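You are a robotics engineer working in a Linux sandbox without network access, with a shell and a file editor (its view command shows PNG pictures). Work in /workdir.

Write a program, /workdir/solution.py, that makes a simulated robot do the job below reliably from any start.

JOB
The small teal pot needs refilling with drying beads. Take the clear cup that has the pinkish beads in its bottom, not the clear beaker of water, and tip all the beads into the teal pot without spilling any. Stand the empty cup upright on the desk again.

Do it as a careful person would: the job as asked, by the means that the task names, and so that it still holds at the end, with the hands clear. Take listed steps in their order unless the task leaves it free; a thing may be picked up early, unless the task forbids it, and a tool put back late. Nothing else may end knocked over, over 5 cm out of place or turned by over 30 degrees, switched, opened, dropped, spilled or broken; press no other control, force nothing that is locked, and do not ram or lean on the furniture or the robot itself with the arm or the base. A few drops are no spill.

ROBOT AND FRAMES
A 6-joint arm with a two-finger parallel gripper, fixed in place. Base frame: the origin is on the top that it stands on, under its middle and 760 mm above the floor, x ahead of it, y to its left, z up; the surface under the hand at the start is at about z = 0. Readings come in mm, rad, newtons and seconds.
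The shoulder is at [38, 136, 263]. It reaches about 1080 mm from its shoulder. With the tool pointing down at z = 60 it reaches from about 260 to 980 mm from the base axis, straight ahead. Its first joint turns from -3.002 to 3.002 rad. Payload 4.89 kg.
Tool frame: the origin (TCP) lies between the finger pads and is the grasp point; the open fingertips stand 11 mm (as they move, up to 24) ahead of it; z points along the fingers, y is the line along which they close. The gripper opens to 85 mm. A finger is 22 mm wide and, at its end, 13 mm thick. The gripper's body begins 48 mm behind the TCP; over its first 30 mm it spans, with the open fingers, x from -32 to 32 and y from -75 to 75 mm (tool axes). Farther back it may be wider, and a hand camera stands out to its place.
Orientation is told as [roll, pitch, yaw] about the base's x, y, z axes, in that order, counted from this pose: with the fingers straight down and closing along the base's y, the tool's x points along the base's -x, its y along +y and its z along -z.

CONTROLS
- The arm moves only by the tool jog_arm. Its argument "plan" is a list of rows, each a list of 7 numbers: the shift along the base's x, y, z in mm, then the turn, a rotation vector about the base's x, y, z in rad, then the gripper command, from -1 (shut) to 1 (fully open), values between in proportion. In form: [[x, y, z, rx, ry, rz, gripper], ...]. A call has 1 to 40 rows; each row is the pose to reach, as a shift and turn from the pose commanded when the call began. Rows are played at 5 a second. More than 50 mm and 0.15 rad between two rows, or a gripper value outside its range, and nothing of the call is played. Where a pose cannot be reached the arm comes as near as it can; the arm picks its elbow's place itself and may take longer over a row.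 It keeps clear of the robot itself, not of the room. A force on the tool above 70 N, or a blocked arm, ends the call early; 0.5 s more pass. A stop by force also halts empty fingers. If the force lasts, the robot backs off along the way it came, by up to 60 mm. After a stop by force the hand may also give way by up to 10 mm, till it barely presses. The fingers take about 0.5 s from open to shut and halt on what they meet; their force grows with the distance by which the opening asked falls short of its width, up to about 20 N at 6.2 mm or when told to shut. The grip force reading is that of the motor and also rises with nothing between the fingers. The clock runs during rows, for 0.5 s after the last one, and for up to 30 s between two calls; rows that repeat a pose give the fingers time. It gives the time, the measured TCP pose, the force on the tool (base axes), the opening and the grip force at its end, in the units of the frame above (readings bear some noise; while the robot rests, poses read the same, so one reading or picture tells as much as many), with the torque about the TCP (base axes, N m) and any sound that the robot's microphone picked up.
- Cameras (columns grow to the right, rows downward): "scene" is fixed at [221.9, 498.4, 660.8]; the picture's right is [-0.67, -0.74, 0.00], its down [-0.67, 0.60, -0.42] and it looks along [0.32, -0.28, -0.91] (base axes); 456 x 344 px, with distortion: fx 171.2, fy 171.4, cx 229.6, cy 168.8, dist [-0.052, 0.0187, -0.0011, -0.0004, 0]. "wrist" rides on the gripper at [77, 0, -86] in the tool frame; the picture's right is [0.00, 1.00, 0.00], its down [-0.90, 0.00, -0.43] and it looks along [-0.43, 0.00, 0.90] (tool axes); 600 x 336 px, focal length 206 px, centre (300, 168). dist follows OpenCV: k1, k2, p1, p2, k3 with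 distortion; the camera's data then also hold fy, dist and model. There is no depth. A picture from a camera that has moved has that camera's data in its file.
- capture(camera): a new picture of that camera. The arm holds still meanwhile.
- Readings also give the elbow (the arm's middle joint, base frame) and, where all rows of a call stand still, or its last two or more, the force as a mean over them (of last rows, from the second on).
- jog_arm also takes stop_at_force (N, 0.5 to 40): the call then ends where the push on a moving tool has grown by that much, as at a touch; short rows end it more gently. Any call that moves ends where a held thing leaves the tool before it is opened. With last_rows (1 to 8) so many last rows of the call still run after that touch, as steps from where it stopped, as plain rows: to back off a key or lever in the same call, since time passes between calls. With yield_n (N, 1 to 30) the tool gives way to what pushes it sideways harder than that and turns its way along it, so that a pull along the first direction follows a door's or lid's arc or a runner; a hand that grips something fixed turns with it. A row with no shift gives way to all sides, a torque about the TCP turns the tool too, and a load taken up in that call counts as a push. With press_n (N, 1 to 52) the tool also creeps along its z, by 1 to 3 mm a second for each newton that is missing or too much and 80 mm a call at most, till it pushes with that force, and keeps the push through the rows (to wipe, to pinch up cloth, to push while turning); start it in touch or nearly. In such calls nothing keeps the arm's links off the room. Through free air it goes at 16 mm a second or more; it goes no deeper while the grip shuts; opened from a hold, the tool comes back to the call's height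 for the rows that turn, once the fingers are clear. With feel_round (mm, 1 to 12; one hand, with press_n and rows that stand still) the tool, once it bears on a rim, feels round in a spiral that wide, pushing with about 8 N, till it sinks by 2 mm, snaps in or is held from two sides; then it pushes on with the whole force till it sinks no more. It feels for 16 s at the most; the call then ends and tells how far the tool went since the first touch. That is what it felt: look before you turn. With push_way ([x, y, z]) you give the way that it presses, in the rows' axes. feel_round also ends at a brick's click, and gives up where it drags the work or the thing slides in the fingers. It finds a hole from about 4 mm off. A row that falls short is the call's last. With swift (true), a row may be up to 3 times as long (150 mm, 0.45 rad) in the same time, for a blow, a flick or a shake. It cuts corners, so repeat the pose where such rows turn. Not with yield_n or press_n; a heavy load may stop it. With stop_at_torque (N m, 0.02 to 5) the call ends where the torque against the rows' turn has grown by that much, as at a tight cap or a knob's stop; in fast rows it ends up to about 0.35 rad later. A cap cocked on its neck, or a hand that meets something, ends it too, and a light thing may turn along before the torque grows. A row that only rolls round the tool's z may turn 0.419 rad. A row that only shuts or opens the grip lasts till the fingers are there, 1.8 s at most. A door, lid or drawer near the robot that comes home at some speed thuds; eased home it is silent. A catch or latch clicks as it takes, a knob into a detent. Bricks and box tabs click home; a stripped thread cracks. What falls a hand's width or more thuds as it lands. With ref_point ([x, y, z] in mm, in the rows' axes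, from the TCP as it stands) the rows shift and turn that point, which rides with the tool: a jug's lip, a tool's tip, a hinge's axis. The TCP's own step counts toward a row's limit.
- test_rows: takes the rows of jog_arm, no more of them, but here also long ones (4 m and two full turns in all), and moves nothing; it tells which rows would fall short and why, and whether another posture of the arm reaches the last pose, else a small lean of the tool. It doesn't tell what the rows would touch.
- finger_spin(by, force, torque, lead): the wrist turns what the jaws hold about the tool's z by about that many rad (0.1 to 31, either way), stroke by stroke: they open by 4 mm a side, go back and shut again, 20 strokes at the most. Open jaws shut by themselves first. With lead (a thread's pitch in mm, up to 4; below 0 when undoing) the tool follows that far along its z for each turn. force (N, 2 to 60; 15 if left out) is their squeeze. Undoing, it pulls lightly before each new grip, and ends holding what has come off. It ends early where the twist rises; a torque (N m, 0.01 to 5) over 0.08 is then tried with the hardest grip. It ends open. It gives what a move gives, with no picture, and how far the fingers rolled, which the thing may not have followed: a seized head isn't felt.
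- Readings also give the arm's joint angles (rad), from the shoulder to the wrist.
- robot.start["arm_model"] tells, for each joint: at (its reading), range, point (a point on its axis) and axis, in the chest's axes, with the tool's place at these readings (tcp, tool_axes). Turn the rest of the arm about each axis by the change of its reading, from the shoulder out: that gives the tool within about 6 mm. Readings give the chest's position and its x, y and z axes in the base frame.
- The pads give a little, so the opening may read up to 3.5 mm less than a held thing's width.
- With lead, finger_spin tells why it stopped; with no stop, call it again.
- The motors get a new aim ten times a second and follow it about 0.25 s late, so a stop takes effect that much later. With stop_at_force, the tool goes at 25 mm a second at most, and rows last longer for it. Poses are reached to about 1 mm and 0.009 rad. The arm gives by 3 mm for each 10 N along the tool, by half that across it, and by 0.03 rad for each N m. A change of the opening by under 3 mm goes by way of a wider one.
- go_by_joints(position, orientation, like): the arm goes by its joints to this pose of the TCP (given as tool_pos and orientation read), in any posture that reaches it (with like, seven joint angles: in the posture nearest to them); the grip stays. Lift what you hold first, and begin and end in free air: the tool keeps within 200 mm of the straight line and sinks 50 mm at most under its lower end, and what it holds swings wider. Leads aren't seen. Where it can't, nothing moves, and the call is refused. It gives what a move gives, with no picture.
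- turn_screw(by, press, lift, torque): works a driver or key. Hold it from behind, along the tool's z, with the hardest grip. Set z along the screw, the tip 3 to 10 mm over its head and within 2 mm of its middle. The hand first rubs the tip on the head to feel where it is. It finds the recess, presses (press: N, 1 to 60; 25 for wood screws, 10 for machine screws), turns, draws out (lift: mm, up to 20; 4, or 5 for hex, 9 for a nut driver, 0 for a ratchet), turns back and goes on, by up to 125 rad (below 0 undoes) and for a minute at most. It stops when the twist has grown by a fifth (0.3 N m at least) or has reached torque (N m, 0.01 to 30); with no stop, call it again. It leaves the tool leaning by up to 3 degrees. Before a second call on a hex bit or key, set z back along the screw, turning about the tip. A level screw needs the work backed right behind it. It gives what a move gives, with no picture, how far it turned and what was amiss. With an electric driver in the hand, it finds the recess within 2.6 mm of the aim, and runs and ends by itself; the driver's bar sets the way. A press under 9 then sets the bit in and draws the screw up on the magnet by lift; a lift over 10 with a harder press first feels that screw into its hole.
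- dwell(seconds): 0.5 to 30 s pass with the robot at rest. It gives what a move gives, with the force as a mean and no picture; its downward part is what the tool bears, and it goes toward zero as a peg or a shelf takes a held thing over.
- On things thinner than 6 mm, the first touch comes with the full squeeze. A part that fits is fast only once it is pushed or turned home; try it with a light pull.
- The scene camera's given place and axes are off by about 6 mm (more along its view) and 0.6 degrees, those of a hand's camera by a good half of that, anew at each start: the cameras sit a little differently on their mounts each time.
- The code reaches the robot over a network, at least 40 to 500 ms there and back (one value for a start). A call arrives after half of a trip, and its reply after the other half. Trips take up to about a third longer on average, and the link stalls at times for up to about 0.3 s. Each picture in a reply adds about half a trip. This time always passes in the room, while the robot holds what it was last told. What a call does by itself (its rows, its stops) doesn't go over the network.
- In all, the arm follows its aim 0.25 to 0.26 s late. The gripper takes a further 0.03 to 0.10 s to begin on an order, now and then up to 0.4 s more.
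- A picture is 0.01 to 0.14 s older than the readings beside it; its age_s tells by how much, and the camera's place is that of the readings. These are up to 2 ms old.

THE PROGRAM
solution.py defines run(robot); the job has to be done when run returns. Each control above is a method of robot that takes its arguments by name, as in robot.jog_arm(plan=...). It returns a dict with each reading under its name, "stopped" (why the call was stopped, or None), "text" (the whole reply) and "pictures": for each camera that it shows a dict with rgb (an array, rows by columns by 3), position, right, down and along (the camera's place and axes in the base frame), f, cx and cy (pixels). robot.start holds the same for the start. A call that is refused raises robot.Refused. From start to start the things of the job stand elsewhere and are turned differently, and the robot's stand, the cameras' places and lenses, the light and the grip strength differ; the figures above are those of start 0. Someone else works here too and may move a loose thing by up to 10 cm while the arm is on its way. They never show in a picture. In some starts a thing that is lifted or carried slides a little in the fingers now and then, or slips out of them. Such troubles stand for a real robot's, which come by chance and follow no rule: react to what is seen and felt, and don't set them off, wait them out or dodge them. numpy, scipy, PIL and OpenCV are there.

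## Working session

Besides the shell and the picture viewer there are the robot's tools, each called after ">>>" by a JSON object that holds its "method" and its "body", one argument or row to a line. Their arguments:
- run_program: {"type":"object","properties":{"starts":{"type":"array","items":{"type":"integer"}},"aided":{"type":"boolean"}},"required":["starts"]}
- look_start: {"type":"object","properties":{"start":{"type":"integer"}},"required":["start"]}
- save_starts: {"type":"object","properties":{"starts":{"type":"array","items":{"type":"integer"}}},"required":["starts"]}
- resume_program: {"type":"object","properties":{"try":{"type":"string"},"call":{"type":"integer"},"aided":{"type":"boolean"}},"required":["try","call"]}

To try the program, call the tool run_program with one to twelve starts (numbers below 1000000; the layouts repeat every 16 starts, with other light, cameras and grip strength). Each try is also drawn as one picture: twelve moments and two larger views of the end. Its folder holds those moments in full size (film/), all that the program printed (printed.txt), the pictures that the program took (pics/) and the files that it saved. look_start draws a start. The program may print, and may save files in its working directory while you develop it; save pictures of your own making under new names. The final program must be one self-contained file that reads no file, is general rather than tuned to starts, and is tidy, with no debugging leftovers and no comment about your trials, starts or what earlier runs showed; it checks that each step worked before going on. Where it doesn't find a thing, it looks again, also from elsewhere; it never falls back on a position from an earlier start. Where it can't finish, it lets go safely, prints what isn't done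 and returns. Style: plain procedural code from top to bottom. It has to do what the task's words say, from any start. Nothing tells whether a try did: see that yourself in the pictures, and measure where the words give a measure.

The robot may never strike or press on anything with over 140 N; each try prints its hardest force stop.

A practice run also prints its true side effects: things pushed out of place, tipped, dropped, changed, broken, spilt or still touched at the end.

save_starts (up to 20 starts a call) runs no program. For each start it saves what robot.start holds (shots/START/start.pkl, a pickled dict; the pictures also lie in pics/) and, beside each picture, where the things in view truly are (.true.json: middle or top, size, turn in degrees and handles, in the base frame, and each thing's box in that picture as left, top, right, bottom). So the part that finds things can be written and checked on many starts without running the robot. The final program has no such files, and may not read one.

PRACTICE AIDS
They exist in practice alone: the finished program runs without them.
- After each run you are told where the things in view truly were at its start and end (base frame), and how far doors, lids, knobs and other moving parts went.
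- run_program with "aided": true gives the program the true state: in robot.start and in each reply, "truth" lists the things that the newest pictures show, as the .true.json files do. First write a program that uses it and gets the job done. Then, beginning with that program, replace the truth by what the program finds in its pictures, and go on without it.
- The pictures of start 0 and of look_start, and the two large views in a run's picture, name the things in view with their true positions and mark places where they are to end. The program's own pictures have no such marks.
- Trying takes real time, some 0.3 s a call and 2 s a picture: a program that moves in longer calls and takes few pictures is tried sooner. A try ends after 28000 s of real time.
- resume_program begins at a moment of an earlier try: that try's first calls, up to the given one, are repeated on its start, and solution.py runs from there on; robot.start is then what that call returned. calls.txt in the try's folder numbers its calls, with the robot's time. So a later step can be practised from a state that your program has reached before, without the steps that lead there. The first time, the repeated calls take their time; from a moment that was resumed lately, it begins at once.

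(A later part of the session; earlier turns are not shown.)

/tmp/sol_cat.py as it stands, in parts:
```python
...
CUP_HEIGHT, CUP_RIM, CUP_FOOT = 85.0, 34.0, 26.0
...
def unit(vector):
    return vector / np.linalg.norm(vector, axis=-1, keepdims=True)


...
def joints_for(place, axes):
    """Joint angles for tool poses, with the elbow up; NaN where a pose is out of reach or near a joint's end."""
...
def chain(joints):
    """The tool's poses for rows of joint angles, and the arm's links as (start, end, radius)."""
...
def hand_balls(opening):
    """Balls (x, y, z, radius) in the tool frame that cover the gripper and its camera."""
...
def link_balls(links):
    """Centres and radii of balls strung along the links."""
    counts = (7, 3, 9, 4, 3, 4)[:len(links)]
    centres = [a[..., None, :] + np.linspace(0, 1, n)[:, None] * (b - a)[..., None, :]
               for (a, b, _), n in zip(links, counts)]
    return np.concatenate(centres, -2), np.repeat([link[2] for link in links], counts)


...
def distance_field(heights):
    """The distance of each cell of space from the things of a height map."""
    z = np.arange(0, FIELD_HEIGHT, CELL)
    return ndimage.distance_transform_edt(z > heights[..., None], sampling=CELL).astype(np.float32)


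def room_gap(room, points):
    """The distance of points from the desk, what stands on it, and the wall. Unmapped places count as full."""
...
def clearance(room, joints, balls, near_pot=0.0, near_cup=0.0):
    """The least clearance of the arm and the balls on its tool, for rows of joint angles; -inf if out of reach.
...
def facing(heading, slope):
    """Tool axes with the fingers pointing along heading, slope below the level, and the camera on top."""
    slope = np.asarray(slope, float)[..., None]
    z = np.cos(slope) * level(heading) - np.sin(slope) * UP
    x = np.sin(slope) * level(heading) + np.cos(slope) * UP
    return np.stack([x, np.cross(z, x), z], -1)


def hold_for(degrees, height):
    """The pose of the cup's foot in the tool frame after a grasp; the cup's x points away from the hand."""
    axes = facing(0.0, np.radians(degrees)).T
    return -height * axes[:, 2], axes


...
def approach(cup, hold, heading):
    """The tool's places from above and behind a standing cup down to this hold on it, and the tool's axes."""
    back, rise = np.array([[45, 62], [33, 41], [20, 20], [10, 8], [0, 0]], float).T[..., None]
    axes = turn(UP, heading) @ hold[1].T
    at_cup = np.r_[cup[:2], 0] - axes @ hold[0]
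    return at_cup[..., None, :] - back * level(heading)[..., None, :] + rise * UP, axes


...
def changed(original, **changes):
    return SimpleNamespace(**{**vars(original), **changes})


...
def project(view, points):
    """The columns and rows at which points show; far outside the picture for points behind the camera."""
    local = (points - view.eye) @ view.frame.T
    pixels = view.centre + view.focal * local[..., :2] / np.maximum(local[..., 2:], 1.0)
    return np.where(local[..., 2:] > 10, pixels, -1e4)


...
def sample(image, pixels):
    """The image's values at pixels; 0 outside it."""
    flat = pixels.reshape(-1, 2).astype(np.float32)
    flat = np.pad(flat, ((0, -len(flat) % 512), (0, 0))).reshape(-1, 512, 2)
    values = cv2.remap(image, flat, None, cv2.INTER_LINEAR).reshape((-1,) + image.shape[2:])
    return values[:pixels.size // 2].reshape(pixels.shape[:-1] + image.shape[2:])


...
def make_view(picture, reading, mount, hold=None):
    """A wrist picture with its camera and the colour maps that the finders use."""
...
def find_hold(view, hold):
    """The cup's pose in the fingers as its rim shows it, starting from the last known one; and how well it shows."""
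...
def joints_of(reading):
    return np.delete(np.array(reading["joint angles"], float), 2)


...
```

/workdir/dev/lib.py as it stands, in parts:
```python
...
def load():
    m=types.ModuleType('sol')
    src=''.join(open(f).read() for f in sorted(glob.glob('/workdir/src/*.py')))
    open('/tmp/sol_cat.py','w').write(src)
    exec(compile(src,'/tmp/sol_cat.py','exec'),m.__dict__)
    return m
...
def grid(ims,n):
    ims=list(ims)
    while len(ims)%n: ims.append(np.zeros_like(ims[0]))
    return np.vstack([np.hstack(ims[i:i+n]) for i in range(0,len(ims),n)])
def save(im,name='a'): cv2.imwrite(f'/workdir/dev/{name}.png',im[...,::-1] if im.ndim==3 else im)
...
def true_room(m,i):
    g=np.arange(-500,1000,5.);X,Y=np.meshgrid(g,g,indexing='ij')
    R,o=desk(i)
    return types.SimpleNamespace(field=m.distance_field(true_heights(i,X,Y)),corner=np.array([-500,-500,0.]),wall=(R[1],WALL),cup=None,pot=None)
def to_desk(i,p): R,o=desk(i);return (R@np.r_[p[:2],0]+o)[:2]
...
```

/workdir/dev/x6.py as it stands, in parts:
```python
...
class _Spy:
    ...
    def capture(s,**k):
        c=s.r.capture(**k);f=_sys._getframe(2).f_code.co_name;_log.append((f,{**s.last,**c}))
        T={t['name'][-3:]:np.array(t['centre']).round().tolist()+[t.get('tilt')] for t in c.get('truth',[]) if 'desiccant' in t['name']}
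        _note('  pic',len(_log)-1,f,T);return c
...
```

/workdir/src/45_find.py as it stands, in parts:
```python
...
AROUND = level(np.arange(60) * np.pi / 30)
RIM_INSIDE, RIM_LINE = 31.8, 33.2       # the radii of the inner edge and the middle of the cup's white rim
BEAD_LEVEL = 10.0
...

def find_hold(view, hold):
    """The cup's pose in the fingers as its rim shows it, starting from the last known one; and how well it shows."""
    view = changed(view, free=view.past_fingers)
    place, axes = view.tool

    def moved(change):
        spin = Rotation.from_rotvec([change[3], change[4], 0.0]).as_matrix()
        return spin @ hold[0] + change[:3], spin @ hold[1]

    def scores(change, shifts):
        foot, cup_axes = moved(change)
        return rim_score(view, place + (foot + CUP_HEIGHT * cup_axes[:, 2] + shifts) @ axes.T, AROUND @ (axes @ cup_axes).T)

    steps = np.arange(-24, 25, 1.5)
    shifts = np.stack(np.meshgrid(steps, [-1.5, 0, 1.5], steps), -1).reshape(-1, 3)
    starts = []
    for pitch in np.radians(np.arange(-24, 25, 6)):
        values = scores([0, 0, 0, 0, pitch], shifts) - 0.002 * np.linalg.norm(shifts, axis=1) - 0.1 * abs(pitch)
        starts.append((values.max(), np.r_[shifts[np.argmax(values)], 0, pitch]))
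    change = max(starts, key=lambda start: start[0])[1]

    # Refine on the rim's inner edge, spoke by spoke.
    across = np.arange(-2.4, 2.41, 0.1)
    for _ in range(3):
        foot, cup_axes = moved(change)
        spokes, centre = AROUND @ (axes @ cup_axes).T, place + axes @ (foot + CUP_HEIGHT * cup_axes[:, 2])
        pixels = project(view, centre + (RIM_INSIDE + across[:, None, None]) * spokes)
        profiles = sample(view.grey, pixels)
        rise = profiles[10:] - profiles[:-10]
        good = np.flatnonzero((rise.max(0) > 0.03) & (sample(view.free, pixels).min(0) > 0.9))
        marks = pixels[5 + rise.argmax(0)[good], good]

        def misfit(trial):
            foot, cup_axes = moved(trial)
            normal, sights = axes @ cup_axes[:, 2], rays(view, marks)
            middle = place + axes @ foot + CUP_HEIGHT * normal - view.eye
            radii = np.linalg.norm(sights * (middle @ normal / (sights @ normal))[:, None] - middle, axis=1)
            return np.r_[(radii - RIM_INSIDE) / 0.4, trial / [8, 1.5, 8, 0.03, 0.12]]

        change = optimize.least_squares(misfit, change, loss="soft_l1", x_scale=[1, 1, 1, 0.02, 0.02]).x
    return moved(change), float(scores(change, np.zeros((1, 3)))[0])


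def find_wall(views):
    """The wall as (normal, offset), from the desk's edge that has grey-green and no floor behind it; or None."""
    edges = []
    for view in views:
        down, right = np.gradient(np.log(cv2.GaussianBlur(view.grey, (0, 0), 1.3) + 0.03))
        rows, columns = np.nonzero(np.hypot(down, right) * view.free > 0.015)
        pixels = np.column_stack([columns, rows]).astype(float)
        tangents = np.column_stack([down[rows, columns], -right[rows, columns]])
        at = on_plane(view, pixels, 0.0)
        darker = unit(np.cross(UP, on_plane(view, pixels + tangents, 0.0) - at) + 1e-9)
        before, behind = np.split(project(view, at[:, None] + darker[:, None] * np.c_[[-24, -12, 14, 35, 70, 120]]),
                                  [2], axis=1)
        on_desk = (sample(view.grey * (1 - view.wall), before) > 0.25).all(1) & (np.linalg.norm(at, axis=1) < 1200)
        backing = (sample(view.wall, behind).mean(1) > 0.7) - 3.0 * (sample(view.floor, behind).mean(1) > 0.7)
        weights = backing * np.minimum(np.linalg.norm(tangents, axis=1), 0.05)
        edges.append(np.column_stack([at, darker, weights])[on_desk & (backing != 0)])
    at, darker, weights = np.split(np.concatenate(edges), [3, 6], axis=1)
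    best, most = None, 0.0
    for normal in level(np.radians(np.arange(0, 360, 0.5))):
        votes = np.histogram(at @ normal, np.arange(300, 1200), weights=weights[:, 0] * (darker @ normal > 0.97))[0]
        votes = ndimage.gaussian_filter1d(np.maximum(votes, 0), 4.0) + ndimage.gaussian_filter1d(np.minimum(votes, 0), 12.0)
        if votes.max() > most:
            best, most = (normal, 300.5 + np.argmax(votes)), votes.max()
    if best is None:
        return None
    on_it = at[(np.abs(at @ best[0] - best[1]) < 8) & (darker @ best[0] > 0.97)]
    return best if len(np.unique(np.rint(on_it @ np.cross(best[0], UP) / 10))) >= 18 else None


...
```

```bash
cd /workdir; cat dev/lib.py dev/sm.py dev/t24.py dev/pic.py; tail -32 runs/014_start29/trace.txt | cut -c1-330; nproc
```

```text
import glob, pickle, json, numpy as np, cv2, types, sys
np.set_printoptions(precision=1,suppress=True,linewidth=170)
def load():
    m=types.ModuleType('sol')
    src=''.join(open(f).read() for f in sorted(glob.glob('/workdir/src/*.py')))
    open('/tmp/sol_cat.py','w').write(src)
    exec(compile(src,'/tmp/sol_cat.py','exec'),m.__dict__)
    return m
def desk(i):
    c=np.sqrt(.5);i%=16
    if i==13: return np.array([[-c,-c,0],[c,-c,0],[0,0,1]]),np.array([350,0,0.])
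    return np.array([[c,-c,0],[c,c,0],[0,0,1]]),np.array([0 if i in(0,5,8) else -50,0,0.])
def truth(i):
    t={}
    for c in('scene','wrist'):
        t.update({x['name']:x for x in json.load(open(f'/workdir/shots/{i%16}/pics/000_{c}.true.json'))['things']})
    return t
def grid(ims,n):
    ims=list(ims)
    while len(ims)%n: ims.append(np.zeros_like(ims[0]))
    return np.vstack([np.hstack(ims[i:i+n]) for i in range(0,len(ims),n)])
def save(im,name='a'): cv2.imwrite(f'/workdir/dev/{name}.png',im[...,::-1] if im.ndim==3 else im)
# true room in the desk frame: (t,n,len_t,len_n,h,round)
THINGS=[(0,470,72,72,75,1),(95.5,470,80,80,110,1),(90,604,111,58,270,0),(-215,620,120,85,35,0),(-345,609.5,80,80,98,1),
(-120,264.5,80,120,30,0),(-119.5,155,70,100,32,0),(-290,220.6,170,178,20,0),(50,235.5,170,220,18,0),(310,424,256,275,185,0),(475,380,25,25,97,1)]
WALL=675.
def true_heights(i,X,Y):
    R,o=desk(i);t=R[0,0]*X+R[0,1]*Y+o[0];n=R[1,0]*X+R[1,1]*Y
    H=np.zeros_like(X)
    for a,b,la,lb,h,rd in THINGS:
        m=np.hypot(t-a,n-b)<la/2 if rd else (abs(t-a)<la/2)&(abs(n-b)<lb/2)
        H[m]=np.maximum(H[m],h)
    return H
def true_room(m,i):
    g=np.arange(-500,1000,5.);X,Y=np.meshgrid(g,g,indexing='ij')
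    R,o=desk(i)
    return types.SimpleNamespace(field=m.distance_field(true_heights(i,X,Y)),corner=np.array([-500,-500,0.]),wall=(R[1],WALL),cup=None,pot=None)
def to_desk(i,p): R,o=desk(i);return (R@np.r_[p[:2],0]+o)[:2]
def from_desk(i,p): R,o=desk(i);return R.T@(np.r_[p[:2],0]-o)
def views_of(m,path,mount=None,skip=0):
    L=pickle.load(open(path,'rb'));out=[]
    for t,r in L[skip:]:
        v=m.make_view(r['pictures']['wrist'],r,np.zeros(6) if mount is None else mount);v.raw=r['pictures']['wrist']['rgb'];v.reading=r;v.tag=t
        if not any(np.linalg.norm(v.eye-w.eye)<5 for w in out) or t not in('near','first'): out.append(v)
    return out
def u8(x): 
    x=np.clip(x*255,0,255).astype(np.uint8)
    return np.dstack([x]*3) if x.ndim==2 else x
"""Short summary of tries."""
import sys,glob,re
for pat in sys.argv[1:]:
  for d in sorted(glob.glob(f'/workdir/runs/{pat}*')):
    try: T=open(d+'/trace.txt').read().split('\n')
    except FileNotFoundError: continue
    out=[];w=None;seen={}
    for l in T:
        if l.startswith('  jog'):
            x=float(re.search(r' w (\S+)',l)[1])
            if w is not None and x<80 and abs(x-w)>.5: out.append(f'w{x}')
            w=x
            if 'stopped' in l or 'sound' in l or 'press' in l or 'reach' in l or 'left' in l: out.append('!'+l.split(']',2)[2].strip()[:44])
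        elif l.startswith('  pic'):
            D=eval(l[l.index('{'):])
            if 'pot' in D:
                if 'pot' in seen and max(abs(a-b) for a,b in zip(D['pot'][:3],seen['pot']))>1.5: out.append(f'POT@{l.split()[1]}{D["pot"]}')
                seen['pot']=D['pot']
            if 'cup' in D and w is not None and (w>80 or w<50):
                if 'cup' in seen and max(abs(a-b) for a,b in zip(D['cup'][:3],seen['cup']))>6: out.append(f'CUP@{l.split()[1]}{D["cup"]}')
                seen['cup']=D['cup']
        elif l.startswith('find_hold'):
            v=[float(x) for x in re.findall(r'-?\d+\.\d+',l)];out.append(f'h({v[0]:.0f},{v[2]:.0f},{v[3]:.0f}°,{v[4]:.2f})')
        elif l.startswith(('plan','beads')) or 'False' in l:
            out.append(re.sub(r'\[\d+s\] |plan_|\.0\b','',re.sub(r'(\d+)\.\d\d?\b(?<!0\.\d\d)',r'\1',l) if l.startswith('plan') else l).replace('dir,side ',''))
    print(d.split('/')[-1],'; '.join(out))
from lib import *
import re,time
m=load();ims=[]
for d in sorted(sum((glob.glob(f'../runs/{p}*') for p in sys.argv[1:]),[])):
    L=pickle.load(open(d+'/log.pkl','rb'));rm=pickle.load(open(d+'/room.pkl','rb'))
    sl=float(re.findall(r'plan_grasp.*slope (\S+)',open(d+'/trace.txt').read())[-1]);h0=m.hold_for(sl,dict(m.GRASPS)[round(sl)]);h=h0
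    for k,(tag,r) in enumerate(L):
        if tag!='check_hold': continue
        v=m.make_view(r['pictures']['wrist'],r,rm['mount']);h1,sc=m.find_hold(v,h)
        c=[x for x in r['truth'] if x['name']=='desiccant cup'][0];mid=(np.array(c['centre'])-v.tool[0])@v.tool[1]
        ax=v.tool[1]@h1[1][:,2];rim=h1[0]+85*h1[1][:,2];a=rim-mid
        print(d[-7:],k,f'sl {sl:.0f} sc {sc:.2f} est slope {np.degrees(np.arcsin(-h1[1][2,2])):.0f} via true mid {np.degrees(np.arctan2(-a[2],a[0])):.0f} tilt est {np.degrees(np.arccos(ax[2])):.0f} true {c.get("tilt")} mid err',h1[0]+42.5*h1[1][:,2]-mid,'true',mid-(h0[0]+42.5*h0[1][:,2]),'w',r['grip_width'])
        im=cv2.resize(r['pictures']['wrist']['rgb'][110:330,200:420],None,fx=1.35,fy=1.35)
        for p in m.project(v,v.tool[0]+(rim+m.RIM_INSIDE*m.AROUND[::2]@h1[1].T)@v.tool[1].T): cv2.circle(im,tuple(np.rint((p-[200,110]+.5)*1.35-.5).astype(int)),1,(255,0,0),-1)
        cv2.putText(im,f'{d[-2:]} {k}',(4,16),0,.55,(255,0,0),2);ims.append(im)
        if sc>.7: h=h1
save(grid(ims[:18],6))
from lib import *
L=pickle.load(open(f'/workdir/runs/{sys.argv[1]}/log.pkl','rb'))
ks=[int(a) for a in sys.argv[2:]];ims=[]
for k in ks:
    im=L[k][1]['pictures']['wrist']['rgb'].copy();cv2.putText(im,f'{k} {L[k][0]}',(4,16),0,.55,(255,0,0),2);ims.append(im)
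save(grid(ims,min(3,len(ims))))
confirm [0s] cup True [724.2, 180.12]
  jog 19 139.3 [724.0, 180.0, 56.0] w 85.1 f [-0.6, 0.1, -0.3]  
  jog 4 141.1 [724.0, 180.0, 57.0] w 65.6 f [0.0, -0.7, -0.1]  
  jog 9 143.6 [724.0, 180.0, 127.0] w 65.6 f [0.1, 0.3, -0.4]  
  pic 23 check_hold {'cup': [723.0, 180.0, 113.0, 0], 'pot': [675.0, -145.0, 30.0, 0]}
find_hold [1s] [27.86, 0.77, -11.54] slope 19.43 score 0.9
plan_pour [0s] dir,side [350.0, 90.0] extra 24.0 gap 15.21
  jog 22 149.8 [611.0, -123.0, 169.0] w 65.6 f [0.7, -0.2, -0.5]  
  pic 24 check_hold {'cup': [605.0, -122.0, 156.0, 23], 'pot': [675.0, -145.0, 30.0, 0]}
find_hold [1s] [26.33, 0.74, -10.05] slope 23.53 score 0.81
plan_pour [0s] dir,side [0.0, 75.0] extra 15.0 gap 15.21
  jog 15 154.9 [626.0, -143.0, 135.0] w 65.6 f [0.3, 0.4, -0.8]  
  pic 25 confirm {'cup': [613.0, -142.0, 128.0, 59], 'pot': [675.0, -145.0, 30.0, 0]}
confirm [0s] pot True [675.77, -145.1]
  jog 14 158.5 [639.0, -144.0, 119.0] w 65.6 f [-1.1, 0.3, -1.2]  
  jog 40 167.2 [661.0, -143.0, 128.0] w 65.6 f [-0.5, -0.2, -0.2]  
  jog 10 169.8 [662.0, -144.0, 128.0] w 65.6 f [-0.5, 0.3, -1.3]  
  jog 19 174.2 [626.0, -143.0, 135.0] w 65.6 f [0.8, -0.5, 0.5]  
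plan_release [0s] head 307.5 gap 14.74
  jog 32 181.5 [724.0, 182.0, 127.0] w 65.6 f [-0.5, 0.1, -1.2]  
  pic 26 check_hold {'cup': [723.0, 183.0, 113.0, 2], 'pot': [675.0, -145.0, 30.0, 0]}
find_hold [0s] [27.74, 0.04, -11.62] slope 19.39 score 0.96
  jog 8 184.4 [728.0, 181.0, 75.0] w 65.6 f [0.1, -0.6, -0.2]  [('the forearm leant on something, up to 47 N', ''), ('hardest press of base, trunk or arm so far', '47 N')]
  jog 18 187.8 [728.0, 181.0, 85.0] w 65.6 f [-0.1, -0.1, -0.1] stopped in row 10: the arm was blocked (forearm on something outside); the commanded pose is now the measured one [('the forearm leant on something, up to 124 N', ''), ('hardest press of base, trunk or arm so far', '94 N')]
  jog 4 189.4 [728.0, 181.0, 85.0] w 85.2 f [-0.7, 0.1, 0.5]  [('hardest press of base, trunk or arm so far', '94 N')]
  jog 11 192.2 [700.0, 216.0, 147.0] w 85.2 f [0.3, -0.3, -1.3]  [('hardest press of base, trunk or arm so far', '94 N')]
  jog 15 196.4 [682.0, 230.0, 181.0] w 85.2 f [0.5, -0.4, 0.2]  [('hardest press of base, trunk or arm so far', '94 N')]
  pic 27 visit {'cup': [735.0, 179.0, 43.0, 0], 'pot': [675.0, -145.0, 30.0, 0]}
beads_in [0s] cup 0.0
  jog 14 200.4 [667.0, -114.0, 195.0] w 85.2 f [0.4, -0.6, 0.0]  [('hardest press of base, trunk or arm so far', '94 N')]
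  pic 28 visit {'cup': [735.0, 179.0, 43.0, 0], 'pot': [675.0, -145.0, 30.0, 0]}
beads_in [0s] pot 0.78
2
```

```bash
cd /workdir/dev; cat > t25.py <<'E'
from lib import *
m=load();d='../runs/014_start29'
L=pickle.load(open(d+'/log.pkl','rb'));rm=pickle.load(open(d+'/room.pkl','rb'))
room=types.SimpleNamespace(**rm);room.field=m.distance_field(room.heights);room.cup=None
tr=true_room(m,29)
for sl,h in((23.5,57),(22,57),(19.4,57)):
  for dz in (14,0):
    hold=m.hold_for(sl,h);P,A=m.approach(np.array([724.2,180.1]),hold,np.radians(307.5))
    q=m.joints_for(P[-1]+dz*m.UP,A);pl,ax,links=m.chain(q);c,r=m.link_balls(links)
    g=m.room_gap(room,c)-r;gt=m.room_gap(tr,c)-r
    print(sl,dz,q.round(2),'clear',m.clearance(room,q[None],m.hand_balls(65)).round(1));print(' map',g[10:]);print(' true',gt[10:])
print(c[10:]);print([to_desk(29,x) for x in c[16:23]])
for t in L[26][1]['truth']: print(t['name'],t.get('centre'),t.get('size'))
print(L[26][1]['joint angles'],L[26][1]['elbow'])
E
python t25.py; grep -n "plan_grasp" ../runs/014_start29/trace.txt; cat ../runs/014_start29/calls.txt | tail -14 | cut -c1-200
```

```text
23.5 14 [ 0.4  1.1  1.6  3.3  2.6 -2.2] clear [28.2]
 map [198.  186.6 156.4 140.5 148.4 162.2 127.8  87.9  51.   45.6  51.7  54.6  55.2  46.2  75.2 103.4  88.1 106.5  99.8  70.5]
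 true [197.9 238.5 280.3 261.  216.  176.  131.   86.8  45.6  43.6  50.   50.   50.1  40.3  70.  100.  111.   96.   81.   66. ]
23.5 0 [ 0.4  1.1  1.6  3.3  2.6 -2.2] clear [13.4]
 map [208.1 179.  146.7 142.1 150.6 156.1 113.1  73.2  36.8  30.7  37.   40.4  40.3  36.4  65.2  97.3  88.1  92.1  85.8  59.1]
 true [207.9 249.3 289.8 251.  206.  161.  116.   71.9  31.5  29.3  35.2  35.   35.2  30.3  60.   90.   96.   81.   66.   51. ]
22 14 [ 0.4  1.1  1.6  3.3  2.7 -2.2] clear [23.6]
 map [204.6 183.4 151.4 143.3 146.1 161.1 118.   79.   41.6  36.4  42.9  45.3  45.7  41.5  70.2 100.8  88.1 101.7  93.9  66.6]
 true [204.5 245.4 287.5 256.  211.  166.  121.   76.8  38.9  35.2  40.   40.   40.1  35.3  65.   95.  101.   91.   76.   61. ]
22 0 [ 0.4  1.1  1.6  3.3  2.7 -2.2] clear [13.7]
 map [207.3 173.6 143.1 137.7 150.6 146.3 103.2  64.4  31.8  26.6  33.3  35.9  35.8  26.8  55.2  91.6  88.1  87.3  79.9  55.5]
 true [214.8 256.4 282.4 241.  196.  151.  106.   61.9  30.   25.9  30.   30.   30.2  20.4  50.   85.   91.   76.   61.   46. ]
19.4 14 [ 0.4  1.1  1.6  3.4  2.7 -2.2] clear [23.]
 map [203.2 172.1 139.1 137.7 148.4 146.3 103.5  64.4  27.4  23.   30.8  31.3  30.8  26.8  55.6  91.5  81.3  91.5  85.8  65.2]
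 true [216.8 258.3 281.  241.  196.  151.  106.   62.5  26.4  21.3  25.   25.   25.4  21.   50.   85.   91.   81.   66.   56. ]
19.4 0 [ 0.4  1.1  1.6  3.4  2.7 -2.2] clear [10.]
 map [195.4 162.4 137.2 140.7 153.  136.3  94.7  54.7  17.6  13.5  21.7  21.5  21.   12.2  45.7  76.7  81.3  77.1  71.   54.7]
 true [227.5 269.6 276.  231.  186.  141.   96.1  52.7  16.4  12.4  15.   15.   15.4   6.2  40.   70.   76.   66.   51.   41. ]
[[415.6 154.  437.7]
 [433.5 161.4 392.7]
 [451.5 168.8 347.8]
 [469.5 176.2 302.8]
 [487.4 183.6 257.8]
 [505.4 191.  212.8]
 [523.4 198.4 167.8]
 [541.3 205.8 122.8]
 [559.3 213.2  77.9]
 [565.8 197.4  77.9]
 [547.5 241.8  77.9]
 [529.2 286.2  77.9]
 [510.9 330.6  77.9]
 [499.8 326.   68.9]
 [542.5 343.6 103.2]
 [585.2 361.2 137.4]
 [576.6 372.4 142.4]
 [598.6 343.7 129.6]
 [620.7 315.  116.9]
 [642.7 286.4 104.2]]
[array([-160.3,  229.8]), array([-178.3,  237.3]), array([-196.2,  244.8]), array([-189.7,  260.4]), array([-208.1,  216.1]), array([-226.6,  171.8]), array([-245.1,  127.5])]
desiccant cup [723.0, 183.0, 113.0] [68.0, 66.0, 85.0]
desiccant pot [675.0, -145.0, 30.0] [72.0, 70.0, 60.0]
folded cleaning cloth [608.0, 297.0, 10.0] [161.0, 168.0, 20.0]
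sanding block [520.0, 145.0, 15.0] [110.0, 62.0, 30.0]
pen pot [923.0, 60.0, 49.0] [80.0, 80.0, 98.0]
failed print [861.0, -13.0, 8.0] [24.0, 30.0, 8.0]
failed print [837.0, -37.0, 10.0] [24.0, 30.0, 11.0]
scrap tray [838.0, -39.0, 18.0] [120.0, 85.0, 35.0]
failed print [812.0, -62.0, 11.0] [24.0, 30.0, 14.0]
sponge [442.0, 223.0, 16.0] None
brush cup [580.0, -85.0, 38.0] [72.0, 70.0, 75.0]
bench scale [378.0, 46.0, 9.0] [170.0, 220.0, 18.0]
water beaker [513.0, -152.0, 55.0] [80.0, 78.0, 110.0]
spray bottle trigger [638.0, -218.0, 225.0] None
spray bottle [612.0, -244.0, 135.0] [111.0, 58.0, 270.0]
[0.372, 0.96, 0.0, 1.712, 3.388, 2.588, -2.334] [379.5, 130.7, 505.4]
47:plan_grasp [1s] slope 22.0 head 292.5 gap 14.74
58 158.5 s jog_arm
59 167.2 s jog_arm
60 169.8 s jog_arm
61 174.2 s jog_arm
62 181.5 s jog_arm
63 181.7 s capture
64 184.4 s jog_arm
65 187.8 s jog_arm
66 189.4 s jog_arm
67 192.2 s jog_arm
68 196.4 s jog_arm
69 196.5 s capture
70 200.4 s jog_arm
71 200.5 s capture
```

```bash
cd /workdir/dev; cat > t25.py <<'E'
from lib import *
m=load();d='../runs/014_start29'
L=pickle.load(open(d+'/log.pkl','rb'));rm=pickle.load(open(d+'/room.pkl','rb'))
room=types.SimpleNamespace(**rm);room.field=m.distance_field(room.heights);room.cup=None
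tr=true_room(m,29)
h=m.hold_for(22,57)
for k in (23,24,26):
    r=L[k][1];v=m.make_view(r['pictures']['wrist'],r,rm['mount']);h,sc=m.find_hold(v,h);print(h[0],h[1].round(3).tolist(),sc)
for dz in (70,18,14,0):
    P,A=m.approach(np.array([724.2,180.1]),h,np.radians(307.5))
    q=m.joints_for(P[-1]+dz*m.UP,A);pl,ax,links=m.chain(q);c,r=m.link_balls(links)
    g=m.room_gap(room,c)-r;gt=m.room_gap(tr,c)-r
    print(dz,P[-1],q.round(2).tolist(),'clear',m.clearance(room,q[None],m.hand_balls(65)).round(1));print(' map',g[10:]);print(' true',gt[10:]);print(c[18])
print(m.chain(m.joints_of(L[26][1]))[2][2])
E
python t25.py; ls ../runs/014_start29/ ../runs/014_start29/film
```

```text
[-52.2   3.5  16.7] [[0.334, -0.002, 0.943], [0.084, -0.996, -0.032], [0.939, 0.09, -0.333]] 0.9023721814155579
[-51.5   3.7  23.9] [[0.401, 0.005, 0.916], [0.09, -0.995, -0.034], [0.912, 0.096, -0.399]] 0.809187650680542
[-52.4   2.2  16.6] [[0.333, -0.001, 0.943], [0.068, -0.997, -0.026], [0.94, 0.073, -0.332]] 0.9588581323623657
70 [726.  179.3  55. ] [0.38, 1.02, 1.67, 3.46, 2.66, -2.38] clear [47.8]
 map [182.6 203.  170.5 145.5 145.6 159.6 147.  106.7  66.8  64.   71.1  71.1  72.   65.6  77.1  94.   81.  116.1 135.8 106.1]
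 true [182.5 221.9 262.8 281.  236.  191.  151.  106.2  64.7  62.1  68.2  70.   70.2  60.6 100.  140.  146.  136.  121.  106. ]
[554.2 204.7 135.3]
18 [726.  179.3  55. ] [0.38, 1.13, 1.62, 3.52, 2.66, -2.38] clear [16.]
 map [205.2 169.5 141.7 139.5 150.6 141.1  98.2  58.1  21.   16.   22.5  24.6  25.9  18.2  55.6  94.   81.   90.3  91.   65.7]
 true [219.6 262.  281.  236.  191.  146.  101.   56.6  17.8  13.9  20.2  20.   20.4  11.1  50.   90.   96.   81.   71.   56. ]
[554.2 204.7  83.3]
14 [726.  179.3  55. ] [0.38, 1.14, 1.61, 3.53, 2.66, -2.38] clear [11.1]
 map [201.9 168.1 139.9 143.1 150.6 136.1  93.3  53.2  16.2  11.1  17.6  20.   21.   13.5  50.7  90.7  81.   85.4  86.   62.1]
 true [222.7 265.3 276.  231.  186.  141.   96.   51.7  13.4   9.3  15.2  15.   15.4   6.2  45.   85.   91.   76.   66.   51. ]
[554.2 204.7  79.3]
0 [726.  179.3  55. ] [0.38, 1.17, 1.6, 3.54, 2.66, -2.38] clear [-3.5]
 map [191.5 155.9 140.5 139.8 155.1 121.3  78.7  39.1   1.3  -3.5   3.5   6.2   6.2  -0.3  35.8  75.8  81.   75.8  71.   52. ]
 true [233.7 276.9 266.  221.  176.  126.   81.   36.8   1.   -4.1   0.3   0.    0.6  -8.3  30.   70.   76.   66.   51.   36. ]
[554.2 204.7  65.3]
(array([381.8, 133.1, 506.7]), array([547.1, 197.5, 157.2]), 44.0)
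../runs/014_start29/:
calls.txt
film
film.png
log.pkl
pics
printed.txt
room.pkl
solution.py
trace.txt

../runs/014_start29/film:
00_0s.png
01_17s.png
02_32s.png
03_44s.png
04_56s.png
05_67s.png
06_80s.png
07_121s.png
08_139s.png
09_159s.png
10_182s.png
11_201s.png
```

```bash
cd /workdir; cat > solution.py <<'E'
import pickle
def run(robot):
    r=robot.start
    print({k:v for k,v in r.items() if k in('tool_pos','orientation','joint angles','elbow','ft_force')})
    c=robot.capture(camera='scene')
    pickle.dump((r,c),open('p.pkl','wb'))
E
```

```text
(no output)
```

>>> {"method": "resume_program", "body": {
  "try": "014_start29",
  "call": 64,
  "aided": true
}}

```text
start 29: the program ran to its end; ended at 184 s after 1 calls; force stops 0; side effects: sander is still touched; bead cup is still touched; picture: runs/015_start29/film.png
truly, at the start (base frame, mm): desiccant cup middle [725.0, 182.0, 43.0], turned 131.0 degrees; desiccant pot middle [675.0, -145.0, 30.0], turned 36.0 degrees; spray bottle trigger middle [638.0, -218.0, 225.0], turned to -0.0 degrees (shut 0.0, open 20.0); water beaker middle [513.0, -152.0, 55.0], turned -135.0 degrees; bench scale middle [378.0, 46.0, 9.0], turned -135.0 degrees; brush cup middle [580.0, -85.0, 38.0], turned -135.0 degrees; dryer lid middle [322.0, -266.0, 124.0], turned to -0.0 degrees (shut 0.0, open 95.0); bench scale tare button middle [279.0, 68.0, 19.0], slid to -0.0 (shut 0.0, open 2.0); spray bottle middle [612.0, -244.0, 135.0], turned -135.0 degrees; sanding block middle [520.0, 145.0, 15.0], turned -55.0 degrees; masking tape middle [752.0, -141.0, 515.0], turned 34.0 degrees; filler tin middle [247.0, -57.0, 11.0], turned -135.0 degrees; filler tin lid middle [221.0, 12.0, 3.0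], turned -110.0 degrees; sponge middle [442.0, 223.0, 16.0]; filament dryer middle [329.0, -272.0, 36.0], turned -135.0 degrees; dryer start key middle [223.0, -188.0, 26.0], slid to -0.0 (shut 0.0, open 2.0)
truly, at the end (base frame, mm): desiccant cup middle [728.0, 181.0, 60.0], turned 149.0 degrees; desiccant pot middle [675.0, -145.0, 30.0], turned 36.0 degrees; folded cleaning cloth middle [608.0, 297.0, 10.0], turned -131.0 degrees; sanding block middle [519.0, 145.0, 15.0], turned -55.0 degrees; pen pot middle [923.0, 60.0, 49.0], turned -135.0 degrees; failed print middle [861.0, -13.0, 8.0], turned -135.0 degrees; failed print middle [837.0, -37.0, 10.0], turned -126.0 degrees; scrap tray middle [838.0, -39.0, 18.0], turned -135.0 degrees; failed print middle [812.0, -62.0, 11.0], turned -117.0 degrees; sponge middle [442.0, 223.0, 16.0]; brush cup middle [580.0, -85.0, 38.0], turned -135.0 degrees; bench scale middle [378.0, 46.0, 9.0], turned -135.0 degrees; spray bottle middle [612.0, -244.0, 135.0], turned -135.0 degrees
truly, parts that move: spray bottle trigger turns from 0 (shut) to 20 (open) degrees: -0 at the start, -0 to -0 on the way, -0 at the end; dryer lid turns from 0 (shut) to 95 (open) degrees: -0 at the start, -0 to -0 on the way, -0 at the end; bench scale tare button slides from 0 (shut) to 2 (open) mm: -0 at the start, -0 to -0 on the way, -0 at the end; dryer start key slides from 0 (shut) to 2 (open) mm: -0 at the start, -0 to -0 on the way, -0 at the end; dryer dial turns from 0 (shut) to 120 (open) degrees: 0 at the start, 0 to 0 on the way, 0 at the end
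{'tool_pos': [727.9, 180.2, 74.6], 'orientation': [-0.103, 1.234, 2.196], 'ft_force': [-0.4, -0.2, -0.4], 'joint angles': [0.38, 1.129, 0.0, 1.611, 3.522, 2.66, -2.377], 'elbow': [415.3, 146.4, 447.0]}
```

```bash
cd /workdir/dev; python - <<'E'
from lib import *
m=load();r,c=pickle.load(open('../runs/015_start29/p.pkl','rb'))
q=m.joints_of(r);pl,ax,links=m.chain(q);print(pl,r['tool_pos'],links[2],r['elbow'])
p=c['pictures']['scene'];im=cv2.resize(p['rgb'],None,fx=3,fy=3,interpolation=cv2.INTER_CUBIC);print({k:v for k,v in p.items() if k!='rgb'})
save(im)
print([t for t in c['truth'] if 'sand' in t['name']])
E
python -c "
from PIL import Image;print(Image.open('/workdir/runs/015_start29/film.png').size)"
```

```text
[728.2 180.2  74.8] [727.9, 180.2, 74.6] (array([414.2, 149. , 444.7]), array([556.5, 205.8,  83.9]), 44.0) [415.3, 146.4, 447.0]
{'position': array([224.4, 646.6, 664.2]), 'right': array([-0.6, -0.8,  0. ]), 'down': array([-0.3,  0.2, -0.9]), 'along': array([ 0.7, -0.6, -0.3]), 'f': 216.3, 'cx': 229.6, 'cy': 168.8, 'fy': 216.6, 'dist': array([-0.1,  0. , -0. , -0. ,  0. ]), 'model': 'radial', 'age_s': 0.097}
[{'name': 'sanding block', 'centre': [519.0, 145.0, 15.0], 'size': [110.0, 62.0, 30.0], 'yaw': -55.0, 'tilt': 0, 'foot_top_z': [0.0, 30.0]}]
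(1280, 1000)
```

View /workdir/runs/015_start29/film.png

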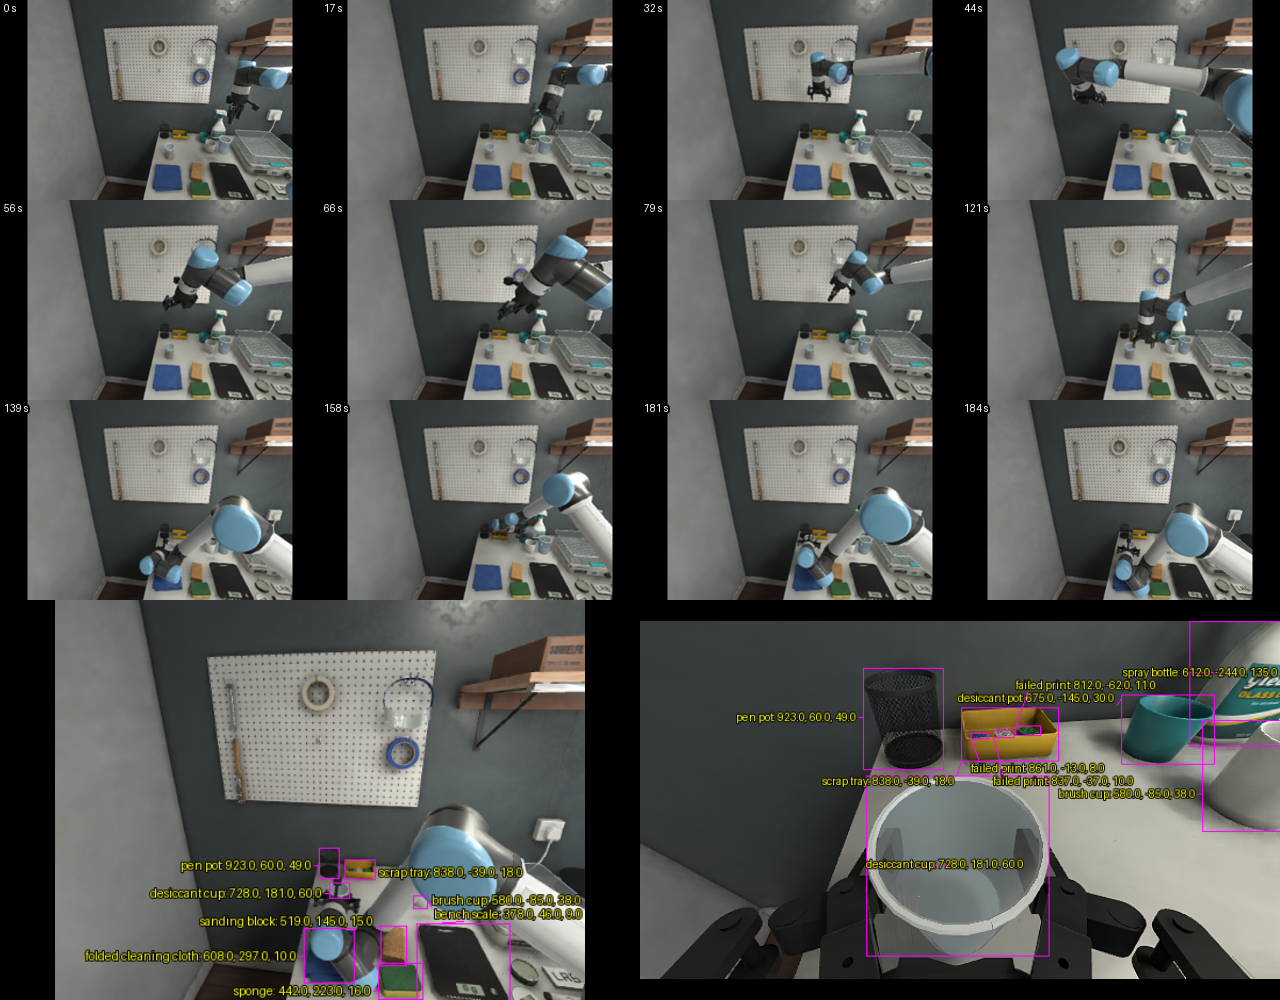

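```bash
cd /workdir/dev; python - <<'E'
from lib import *
ims=[]
for d,k in (('014_start29',26),('014_start16',20),('014_start17',None),('014_start26',None),('014_start30',None),('014_start19',None)):
    L=pickle.load(open(f'../runs/{d}/log.pkl','rb'))
    ks=[i for i,(t,r) in enumerate(L) if t=='check_hold'];k=k or ks[0]
    im=cv2.resize(L[k][1]['pictures']['wrist']['rgb'][116:336,195:415],None,fx=2,fy=2,interpolation=cv2.INTER_CUBIC);cv2.putText(im,f'{d[-2:]} {k}',(4,16),0,.55,(255,0,0),2);ims.append(im)
save(grid(ims,3))
E
```

```text
(no output)
```

View /workdir/dev/a.png

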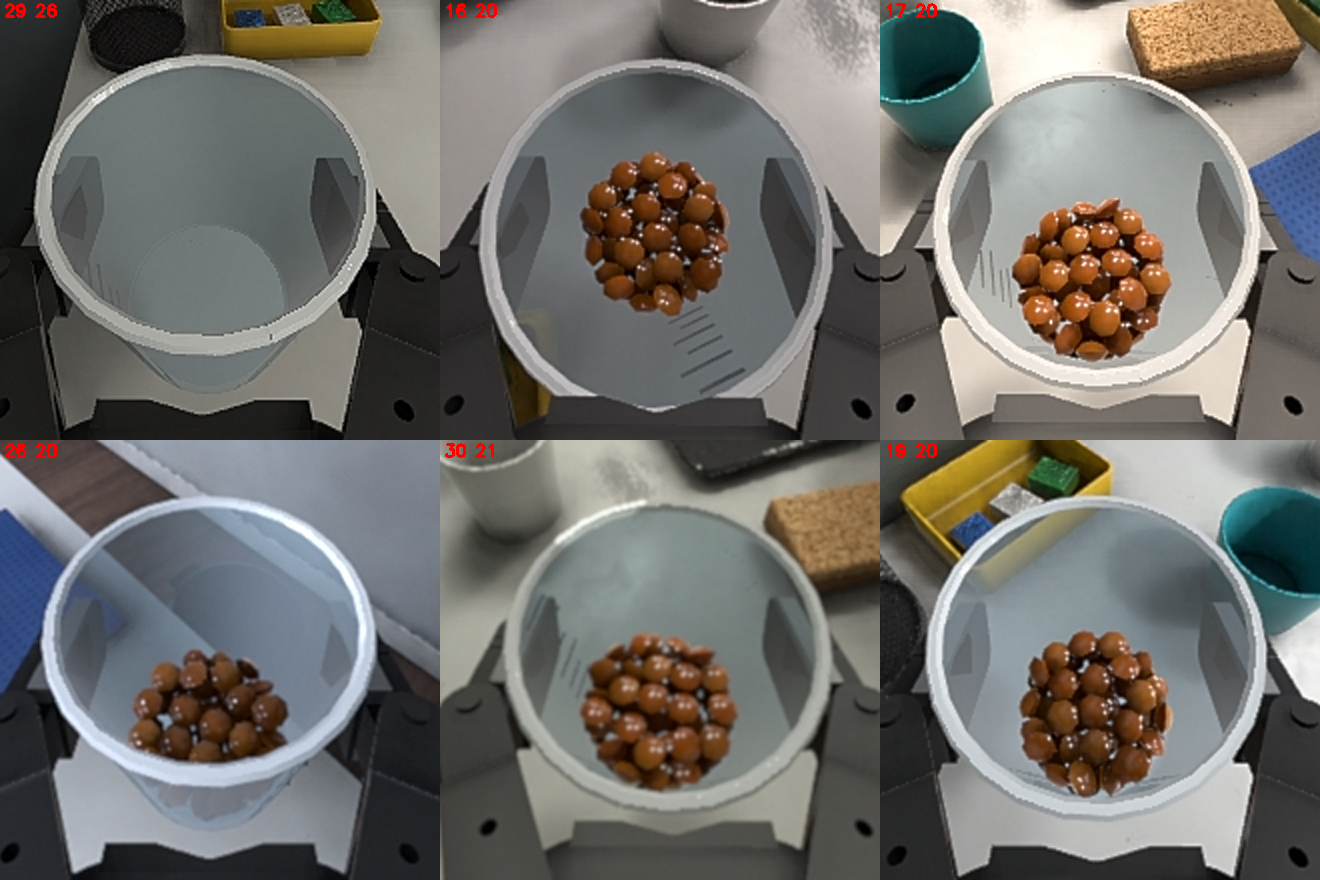

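```bash
cd /workdir; python - <<'E'
s=open('src/45_find.py').read()
a=s.index('def find_hold');b=s.index('def find_wall')
new='''def find_hold(view, hold):
    """The cup's pose in the fingers as its rim shows it, starting from the last known one; and how well it shows."""
    view = changed(view, eye=(view.eye - view.tool[0]) @ view.tool[1], frame=view.frame @ view.tool[1])
    white = view.rgb.min(2)
    last = np.r_[hold[0] + CUP_HEIGHT * hold[1][:, 2], np.arcsin(-hold[1][2, 2])]

    def outline(fits):
        """For rows of (rim's centre, fingers' slope): the rim's pixels, and the outward step of 1 mm at each."""
        ring = fits[..., None, :3] + RIM_LINE * AROUND @ facing(0.0, fits[..., 3])
        pixels = project(view, ring)
        along = unit(np.roll(pixels, 1, -2) - np.roll(pixels, -1, -2) + 1e-9)
        return pixels, along[..., ::-1] * [1, -1] * (view.focal / ((ring - view.eye) @ view.frame[2]))[..., None]

    def score(fits):
        pixels, outward = outline(fits)
        inner, ring, outer = (sample(white, pixels + k * outward) for k in (-3.2, 0, 3.2))
        steps = [np.tanh((ring - side) / (ring + side + 0.05) / 0.07) for side in (inner, outer)]
        return (0.7 * steps[0] + 0.3 * np.maximum(steps[1], 0)).mean(-1)

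    steps = np.arange(-24, 25, 1.5)
    changes = np.stack(np.meshgrid(steps, [0], steps, np.radians(np.arange(-30, 31, 3))), -1).reshape(-1, 4)
    fit = last + changes[np.argmax(score(last + changes) - np.abs(changes) @ [0.002, 0, 0.002, 0.1])]

    # Refine on the rim's two edges, spoke by spoke.
    for _ in range(3):
        pixels, outward = outline(fit)
        marks = []
        for side in (-1, 1):
            across = side * RIM_HALF + np.arange(-2.0, 2.01, 0.1)
            profiles = sample(white, pixels + across[:, None, None] * outward)
            fall = side * (profiles[:-10] - profiles[10:])
            good = fall.max(0) > 0.08
            marks.append((side, good, (pixels + across[5 + fall.argmax(0), None] * outward)[good]))

        def misfit(trial):
            pixels, outward = outline(trial)
            gaps = [((at - pixels[good]) * outward[good]).sum(1) / (outward[good] ** 2).sum(1) - side * RIM_HALF
                    for side, good, at in marks]
            return np.r_[np.concatenate(gaps) / 0.3, (trial - last) / [8, 3, 8, 0.15]]

        fit = optimize.least_squares(misfit, fit, loss="cauchy", x_scale=[1, 1, 1, 0.02]).x
    axes = facing(0.0, fit[3]).T
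    return (fit[:3] - CUP_HEIGHT * axes[:, 2], axes), float(score(fit))


'''
s=s[:a]+new+s[b:]
s=s.replace("RIM_INSIDE, RIM_LINE = 31.8, 33.2       # the radii of the inner edge and the middle of the cup's white rim","RIM_LINE, RIM_HALF = 33.2, 1.5      # the radius and half the thickness of the cup's white rim")
open('src/45_find.py','w').write(s)
E
cd dev; cat > t24.py <<'E'
from lib import *
import re,time,os
m=load();ims=[];E=[]
m.RIM_LINE=float(os.environ.get('R',m.RIM_LINE));m.RIM_HALF=float(os.environ.get('H',m.RIM_HALF))
for d in sorted(sum((glob.glob(f'../runs/{p}*') for p in sys.argv[1:]),[])):
    L=pickle.load(open(d+'/log.pkl','rb'));rm=pickle.load(open(d+'/room.pkl','rb'))
    sl=float(re.findall(r'plan_grasp.*slope (\S+)',open(d+'/trace.txt').read())[-1]);h0=m.hold_for(sl,dict(m.GRASPS)[round(sl)]);h=h0
    for k,(tag,r) in enumerate(L):
        if tag not in('check_hold','confirm') or not 55<r['grip_width']<75: continue
        v=m.make_view(r['pictures']['wrist'],r,rm['mount']);t0=time.time();h1,sc=m.find_hold(v,h);t0=time.time()-t0
        c=[x for x in r['truth'] if x['name']=='desiccant cup'][0];mid=(np.array(c['centre'])-v.tool[0])@v.tool[1]
        ax=v.tool[1]@h1[1][:,2];rim=h1[0]+85*h1[1][:,2];a=rim-mid;e=h1[0]+42.5*h1[1][:,2]-mid
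        E.append(np.r_[e,np.degrees(np.arccos(ax[2]))-c['tilt']])
        if not os.environ.get('Q'): print(d[-2:],k,f'sl {sl:.0f} sc {sc:.2f} est {np.degrees(np.arcsin(-h1[1][2,2])):.1f} tilt {np.degrees(np.arccos(ax[2])):.0f}/{c.get("tilt")} err',e,'true',mid-(h0[0]+42.5*h0[1][:,2]),'w',r['grip_width'])
        im=cv2.resize(r['pictures']['wrist']['rgb'][116:336,200:420],None,fx=1.35,fy=1.35)
        for p in m.project(v,v.tool[0]+(rim+m.RIM_LINE*m.AROUND[::2]@h1[1].T)@v.tool[1].T): cv2.circle(im,tuple(np.rint((p-[200,116]+.5)*1.35-.5).astype(int)),1,(255,0,0),-1)
        cv2.putText(im,f'{d[-2:]} {k}',(4,16),0,.55,(255,0,0),2);ims.append(im)
        if sc>.55: h=h1
E=np.array(E);print('mean',E.mean(0),'sd',E.std(0),'max',abs(E).max(0),t0)
save(grid(ims[:18],6))
E
python t24.py 013 014
```

```text
t2 20 sl 30 sc 0.87 est 32.7 tilt 3/2 err [ 1.1 -3.3  2.4] true [-4.8  1.6  3.1] w 65.2
t2 21 sl 30 sc 0.90 est 27.4 tilt 30/28 err [-0.4 -2.  -3.1] true [3.1 0.2 3.3] w 63.7
t2 22 sl 30 sc 0.96 est 29.1 tilt 59/59 err [-1.  -1.7 -0.7] true [3.2 0.3 2.2] w 63.7
t2 23 sl 30 sc 0.76 est 28.8 tilt 1/2 err [-0.5 -1.9 -0.6] true [3.4 0.4 3. ] w 63.7
16 20 sl 46 sc 0.75 est 41.3 tilt 5/0 err [-1.3  1.  -1.3] true [-0.2 -0.2 -0.5] w 65.9
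16 21 sl 46 sc 0.93 est 38.7 tilt 31/25 err [-0.2 -0.2 -3.2] true [ 0.3 -0.4  0.7] w 65.8
16 22 sl 46 sc 0.81 est 40.5 tilt 65/61 err [-0.8 -0.3 -0.8] true [ 0.7 -0.  -0.2] w 65.8
16 23 sl 46 sc 0.92 est 43.0 tilt 3/1 err [-0.3 -0.1 -0.9] true [1.4 0.6 1.8] w 65.0
17 20 sl 30 sc 0.85 est 33.8 tilt 4/0 err [ 2.8 -0.4  3.3] true [-3.8 -0.7 -0. ] w 66.1
17 21 sl 30 sc 0.93 est 28.7 tilt 26/25 err [-0.1 -1.3 -0.3] true [-2.9 -0.  -0.5] w 66.1
17 22 sl 30 sc 0.99 est 27.1 tilt 58/56 err [ 0.6 -1.2 -2.1] true [-3.7 -0.2 -0.1] w 66.1
17 23 sl 30 sc 0.76 est 33.8 tilt 9/9 err [ 0.1 -1.1  0.4] true [ 7.9 -0.1 -3.4] w 63.4
19 20 sl 30 sc 0.93 est 27.6 tilt 2/0 err [ 0.1 -0.  -2.4] true [ 0.8 -0.2  0.7] w 65.6
19 21 sl 30 sc 0.91 est 28.3 tilt 26/25 err [ 1.4 -1.3 -1.2] true [0.2 0.6 1. ] w 65.6
19 22 sl 30 sc 0.97 est 30.5 tilt 61/61 err [ 1.1 -0.9 -0.4] true [0.3 0.  1.1] w 65.6
19 23 sl 30 sc 0.91 est 29.0 tilt 4/2 err [ 0.8 -0.5 -1.8] true [1.3 0.6 1.6] w 64.3
26 20 sl 22 sc 1.00 est 21.1 tilt 1/0 err [ 0.3 -1.4  1.1] true [-0.   0.1  0.5] w 65.0
26 21 sl 22 sc 0.71 est 19.3 tilt 60/56 err [-1.4  0.9  1.7] true [ 4.6 -0.6  1.6] w 63.8
26 22 sl 22 sc 0.99 est 28.8 tilt 10/10 err [-0.1 -1.2  0.7] true [7.4 0.4 2.7] w 63.8
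29 23 sl 22 sc 0.93 est 21.0 tilt 1/0 err [ 0.4 -0.  -0. ] true [ 0.5  0.9 -1.2] w 65.6
29 24 sl 22 sc 0.88 est 21.0 tilt 23/23 err [ 1.   0.5 -0.4] true [-0.3  0.2 -0.4] w 65.6
29 25 sl 22 sc 0.36 est 19.7 tilt 59/59 err [-0.5 -0.1 -1.3] true [-0.3  0.3 -0.3] w 65.6
29 26 sl 22 sc 0.96 est 21.4 tilt 3/2 err [ 1.  -0.3  0.6] true [-0.2  0.3 -1.2] w 65.6
30 21 sl 30 sc 0.94 est 33.8 tilt 4/0 err [ 1.4 -1.3  3.3] true [-1.  -0.3 -1.1] w 65.5
30 22 sl 30 sc 0.95 est 30.6 tilt 28/28 err [-0.6 -0.2  0.4] true [-0.8  0.1 -1.2] w 65.5
30 23 sl 30 sc 0.69 est 35.3 tilt 59/63 err [-0.4 -0.3  2.2] true [-0.6  0.2 -1.3] w 65.5
30 24 sl 30 sc 0.92 est 34.1 tilt 0/4 err [ 1.4 -1.5  2.9] true [-1.2  0.  -0.4] w 65.5
mean [ 0.2 -0.8 -0.1  1.2] sd [0.9 0.9 1.8 2.2] max [2.8 3.3 3.3 6.2] 0.30306124687194824
```

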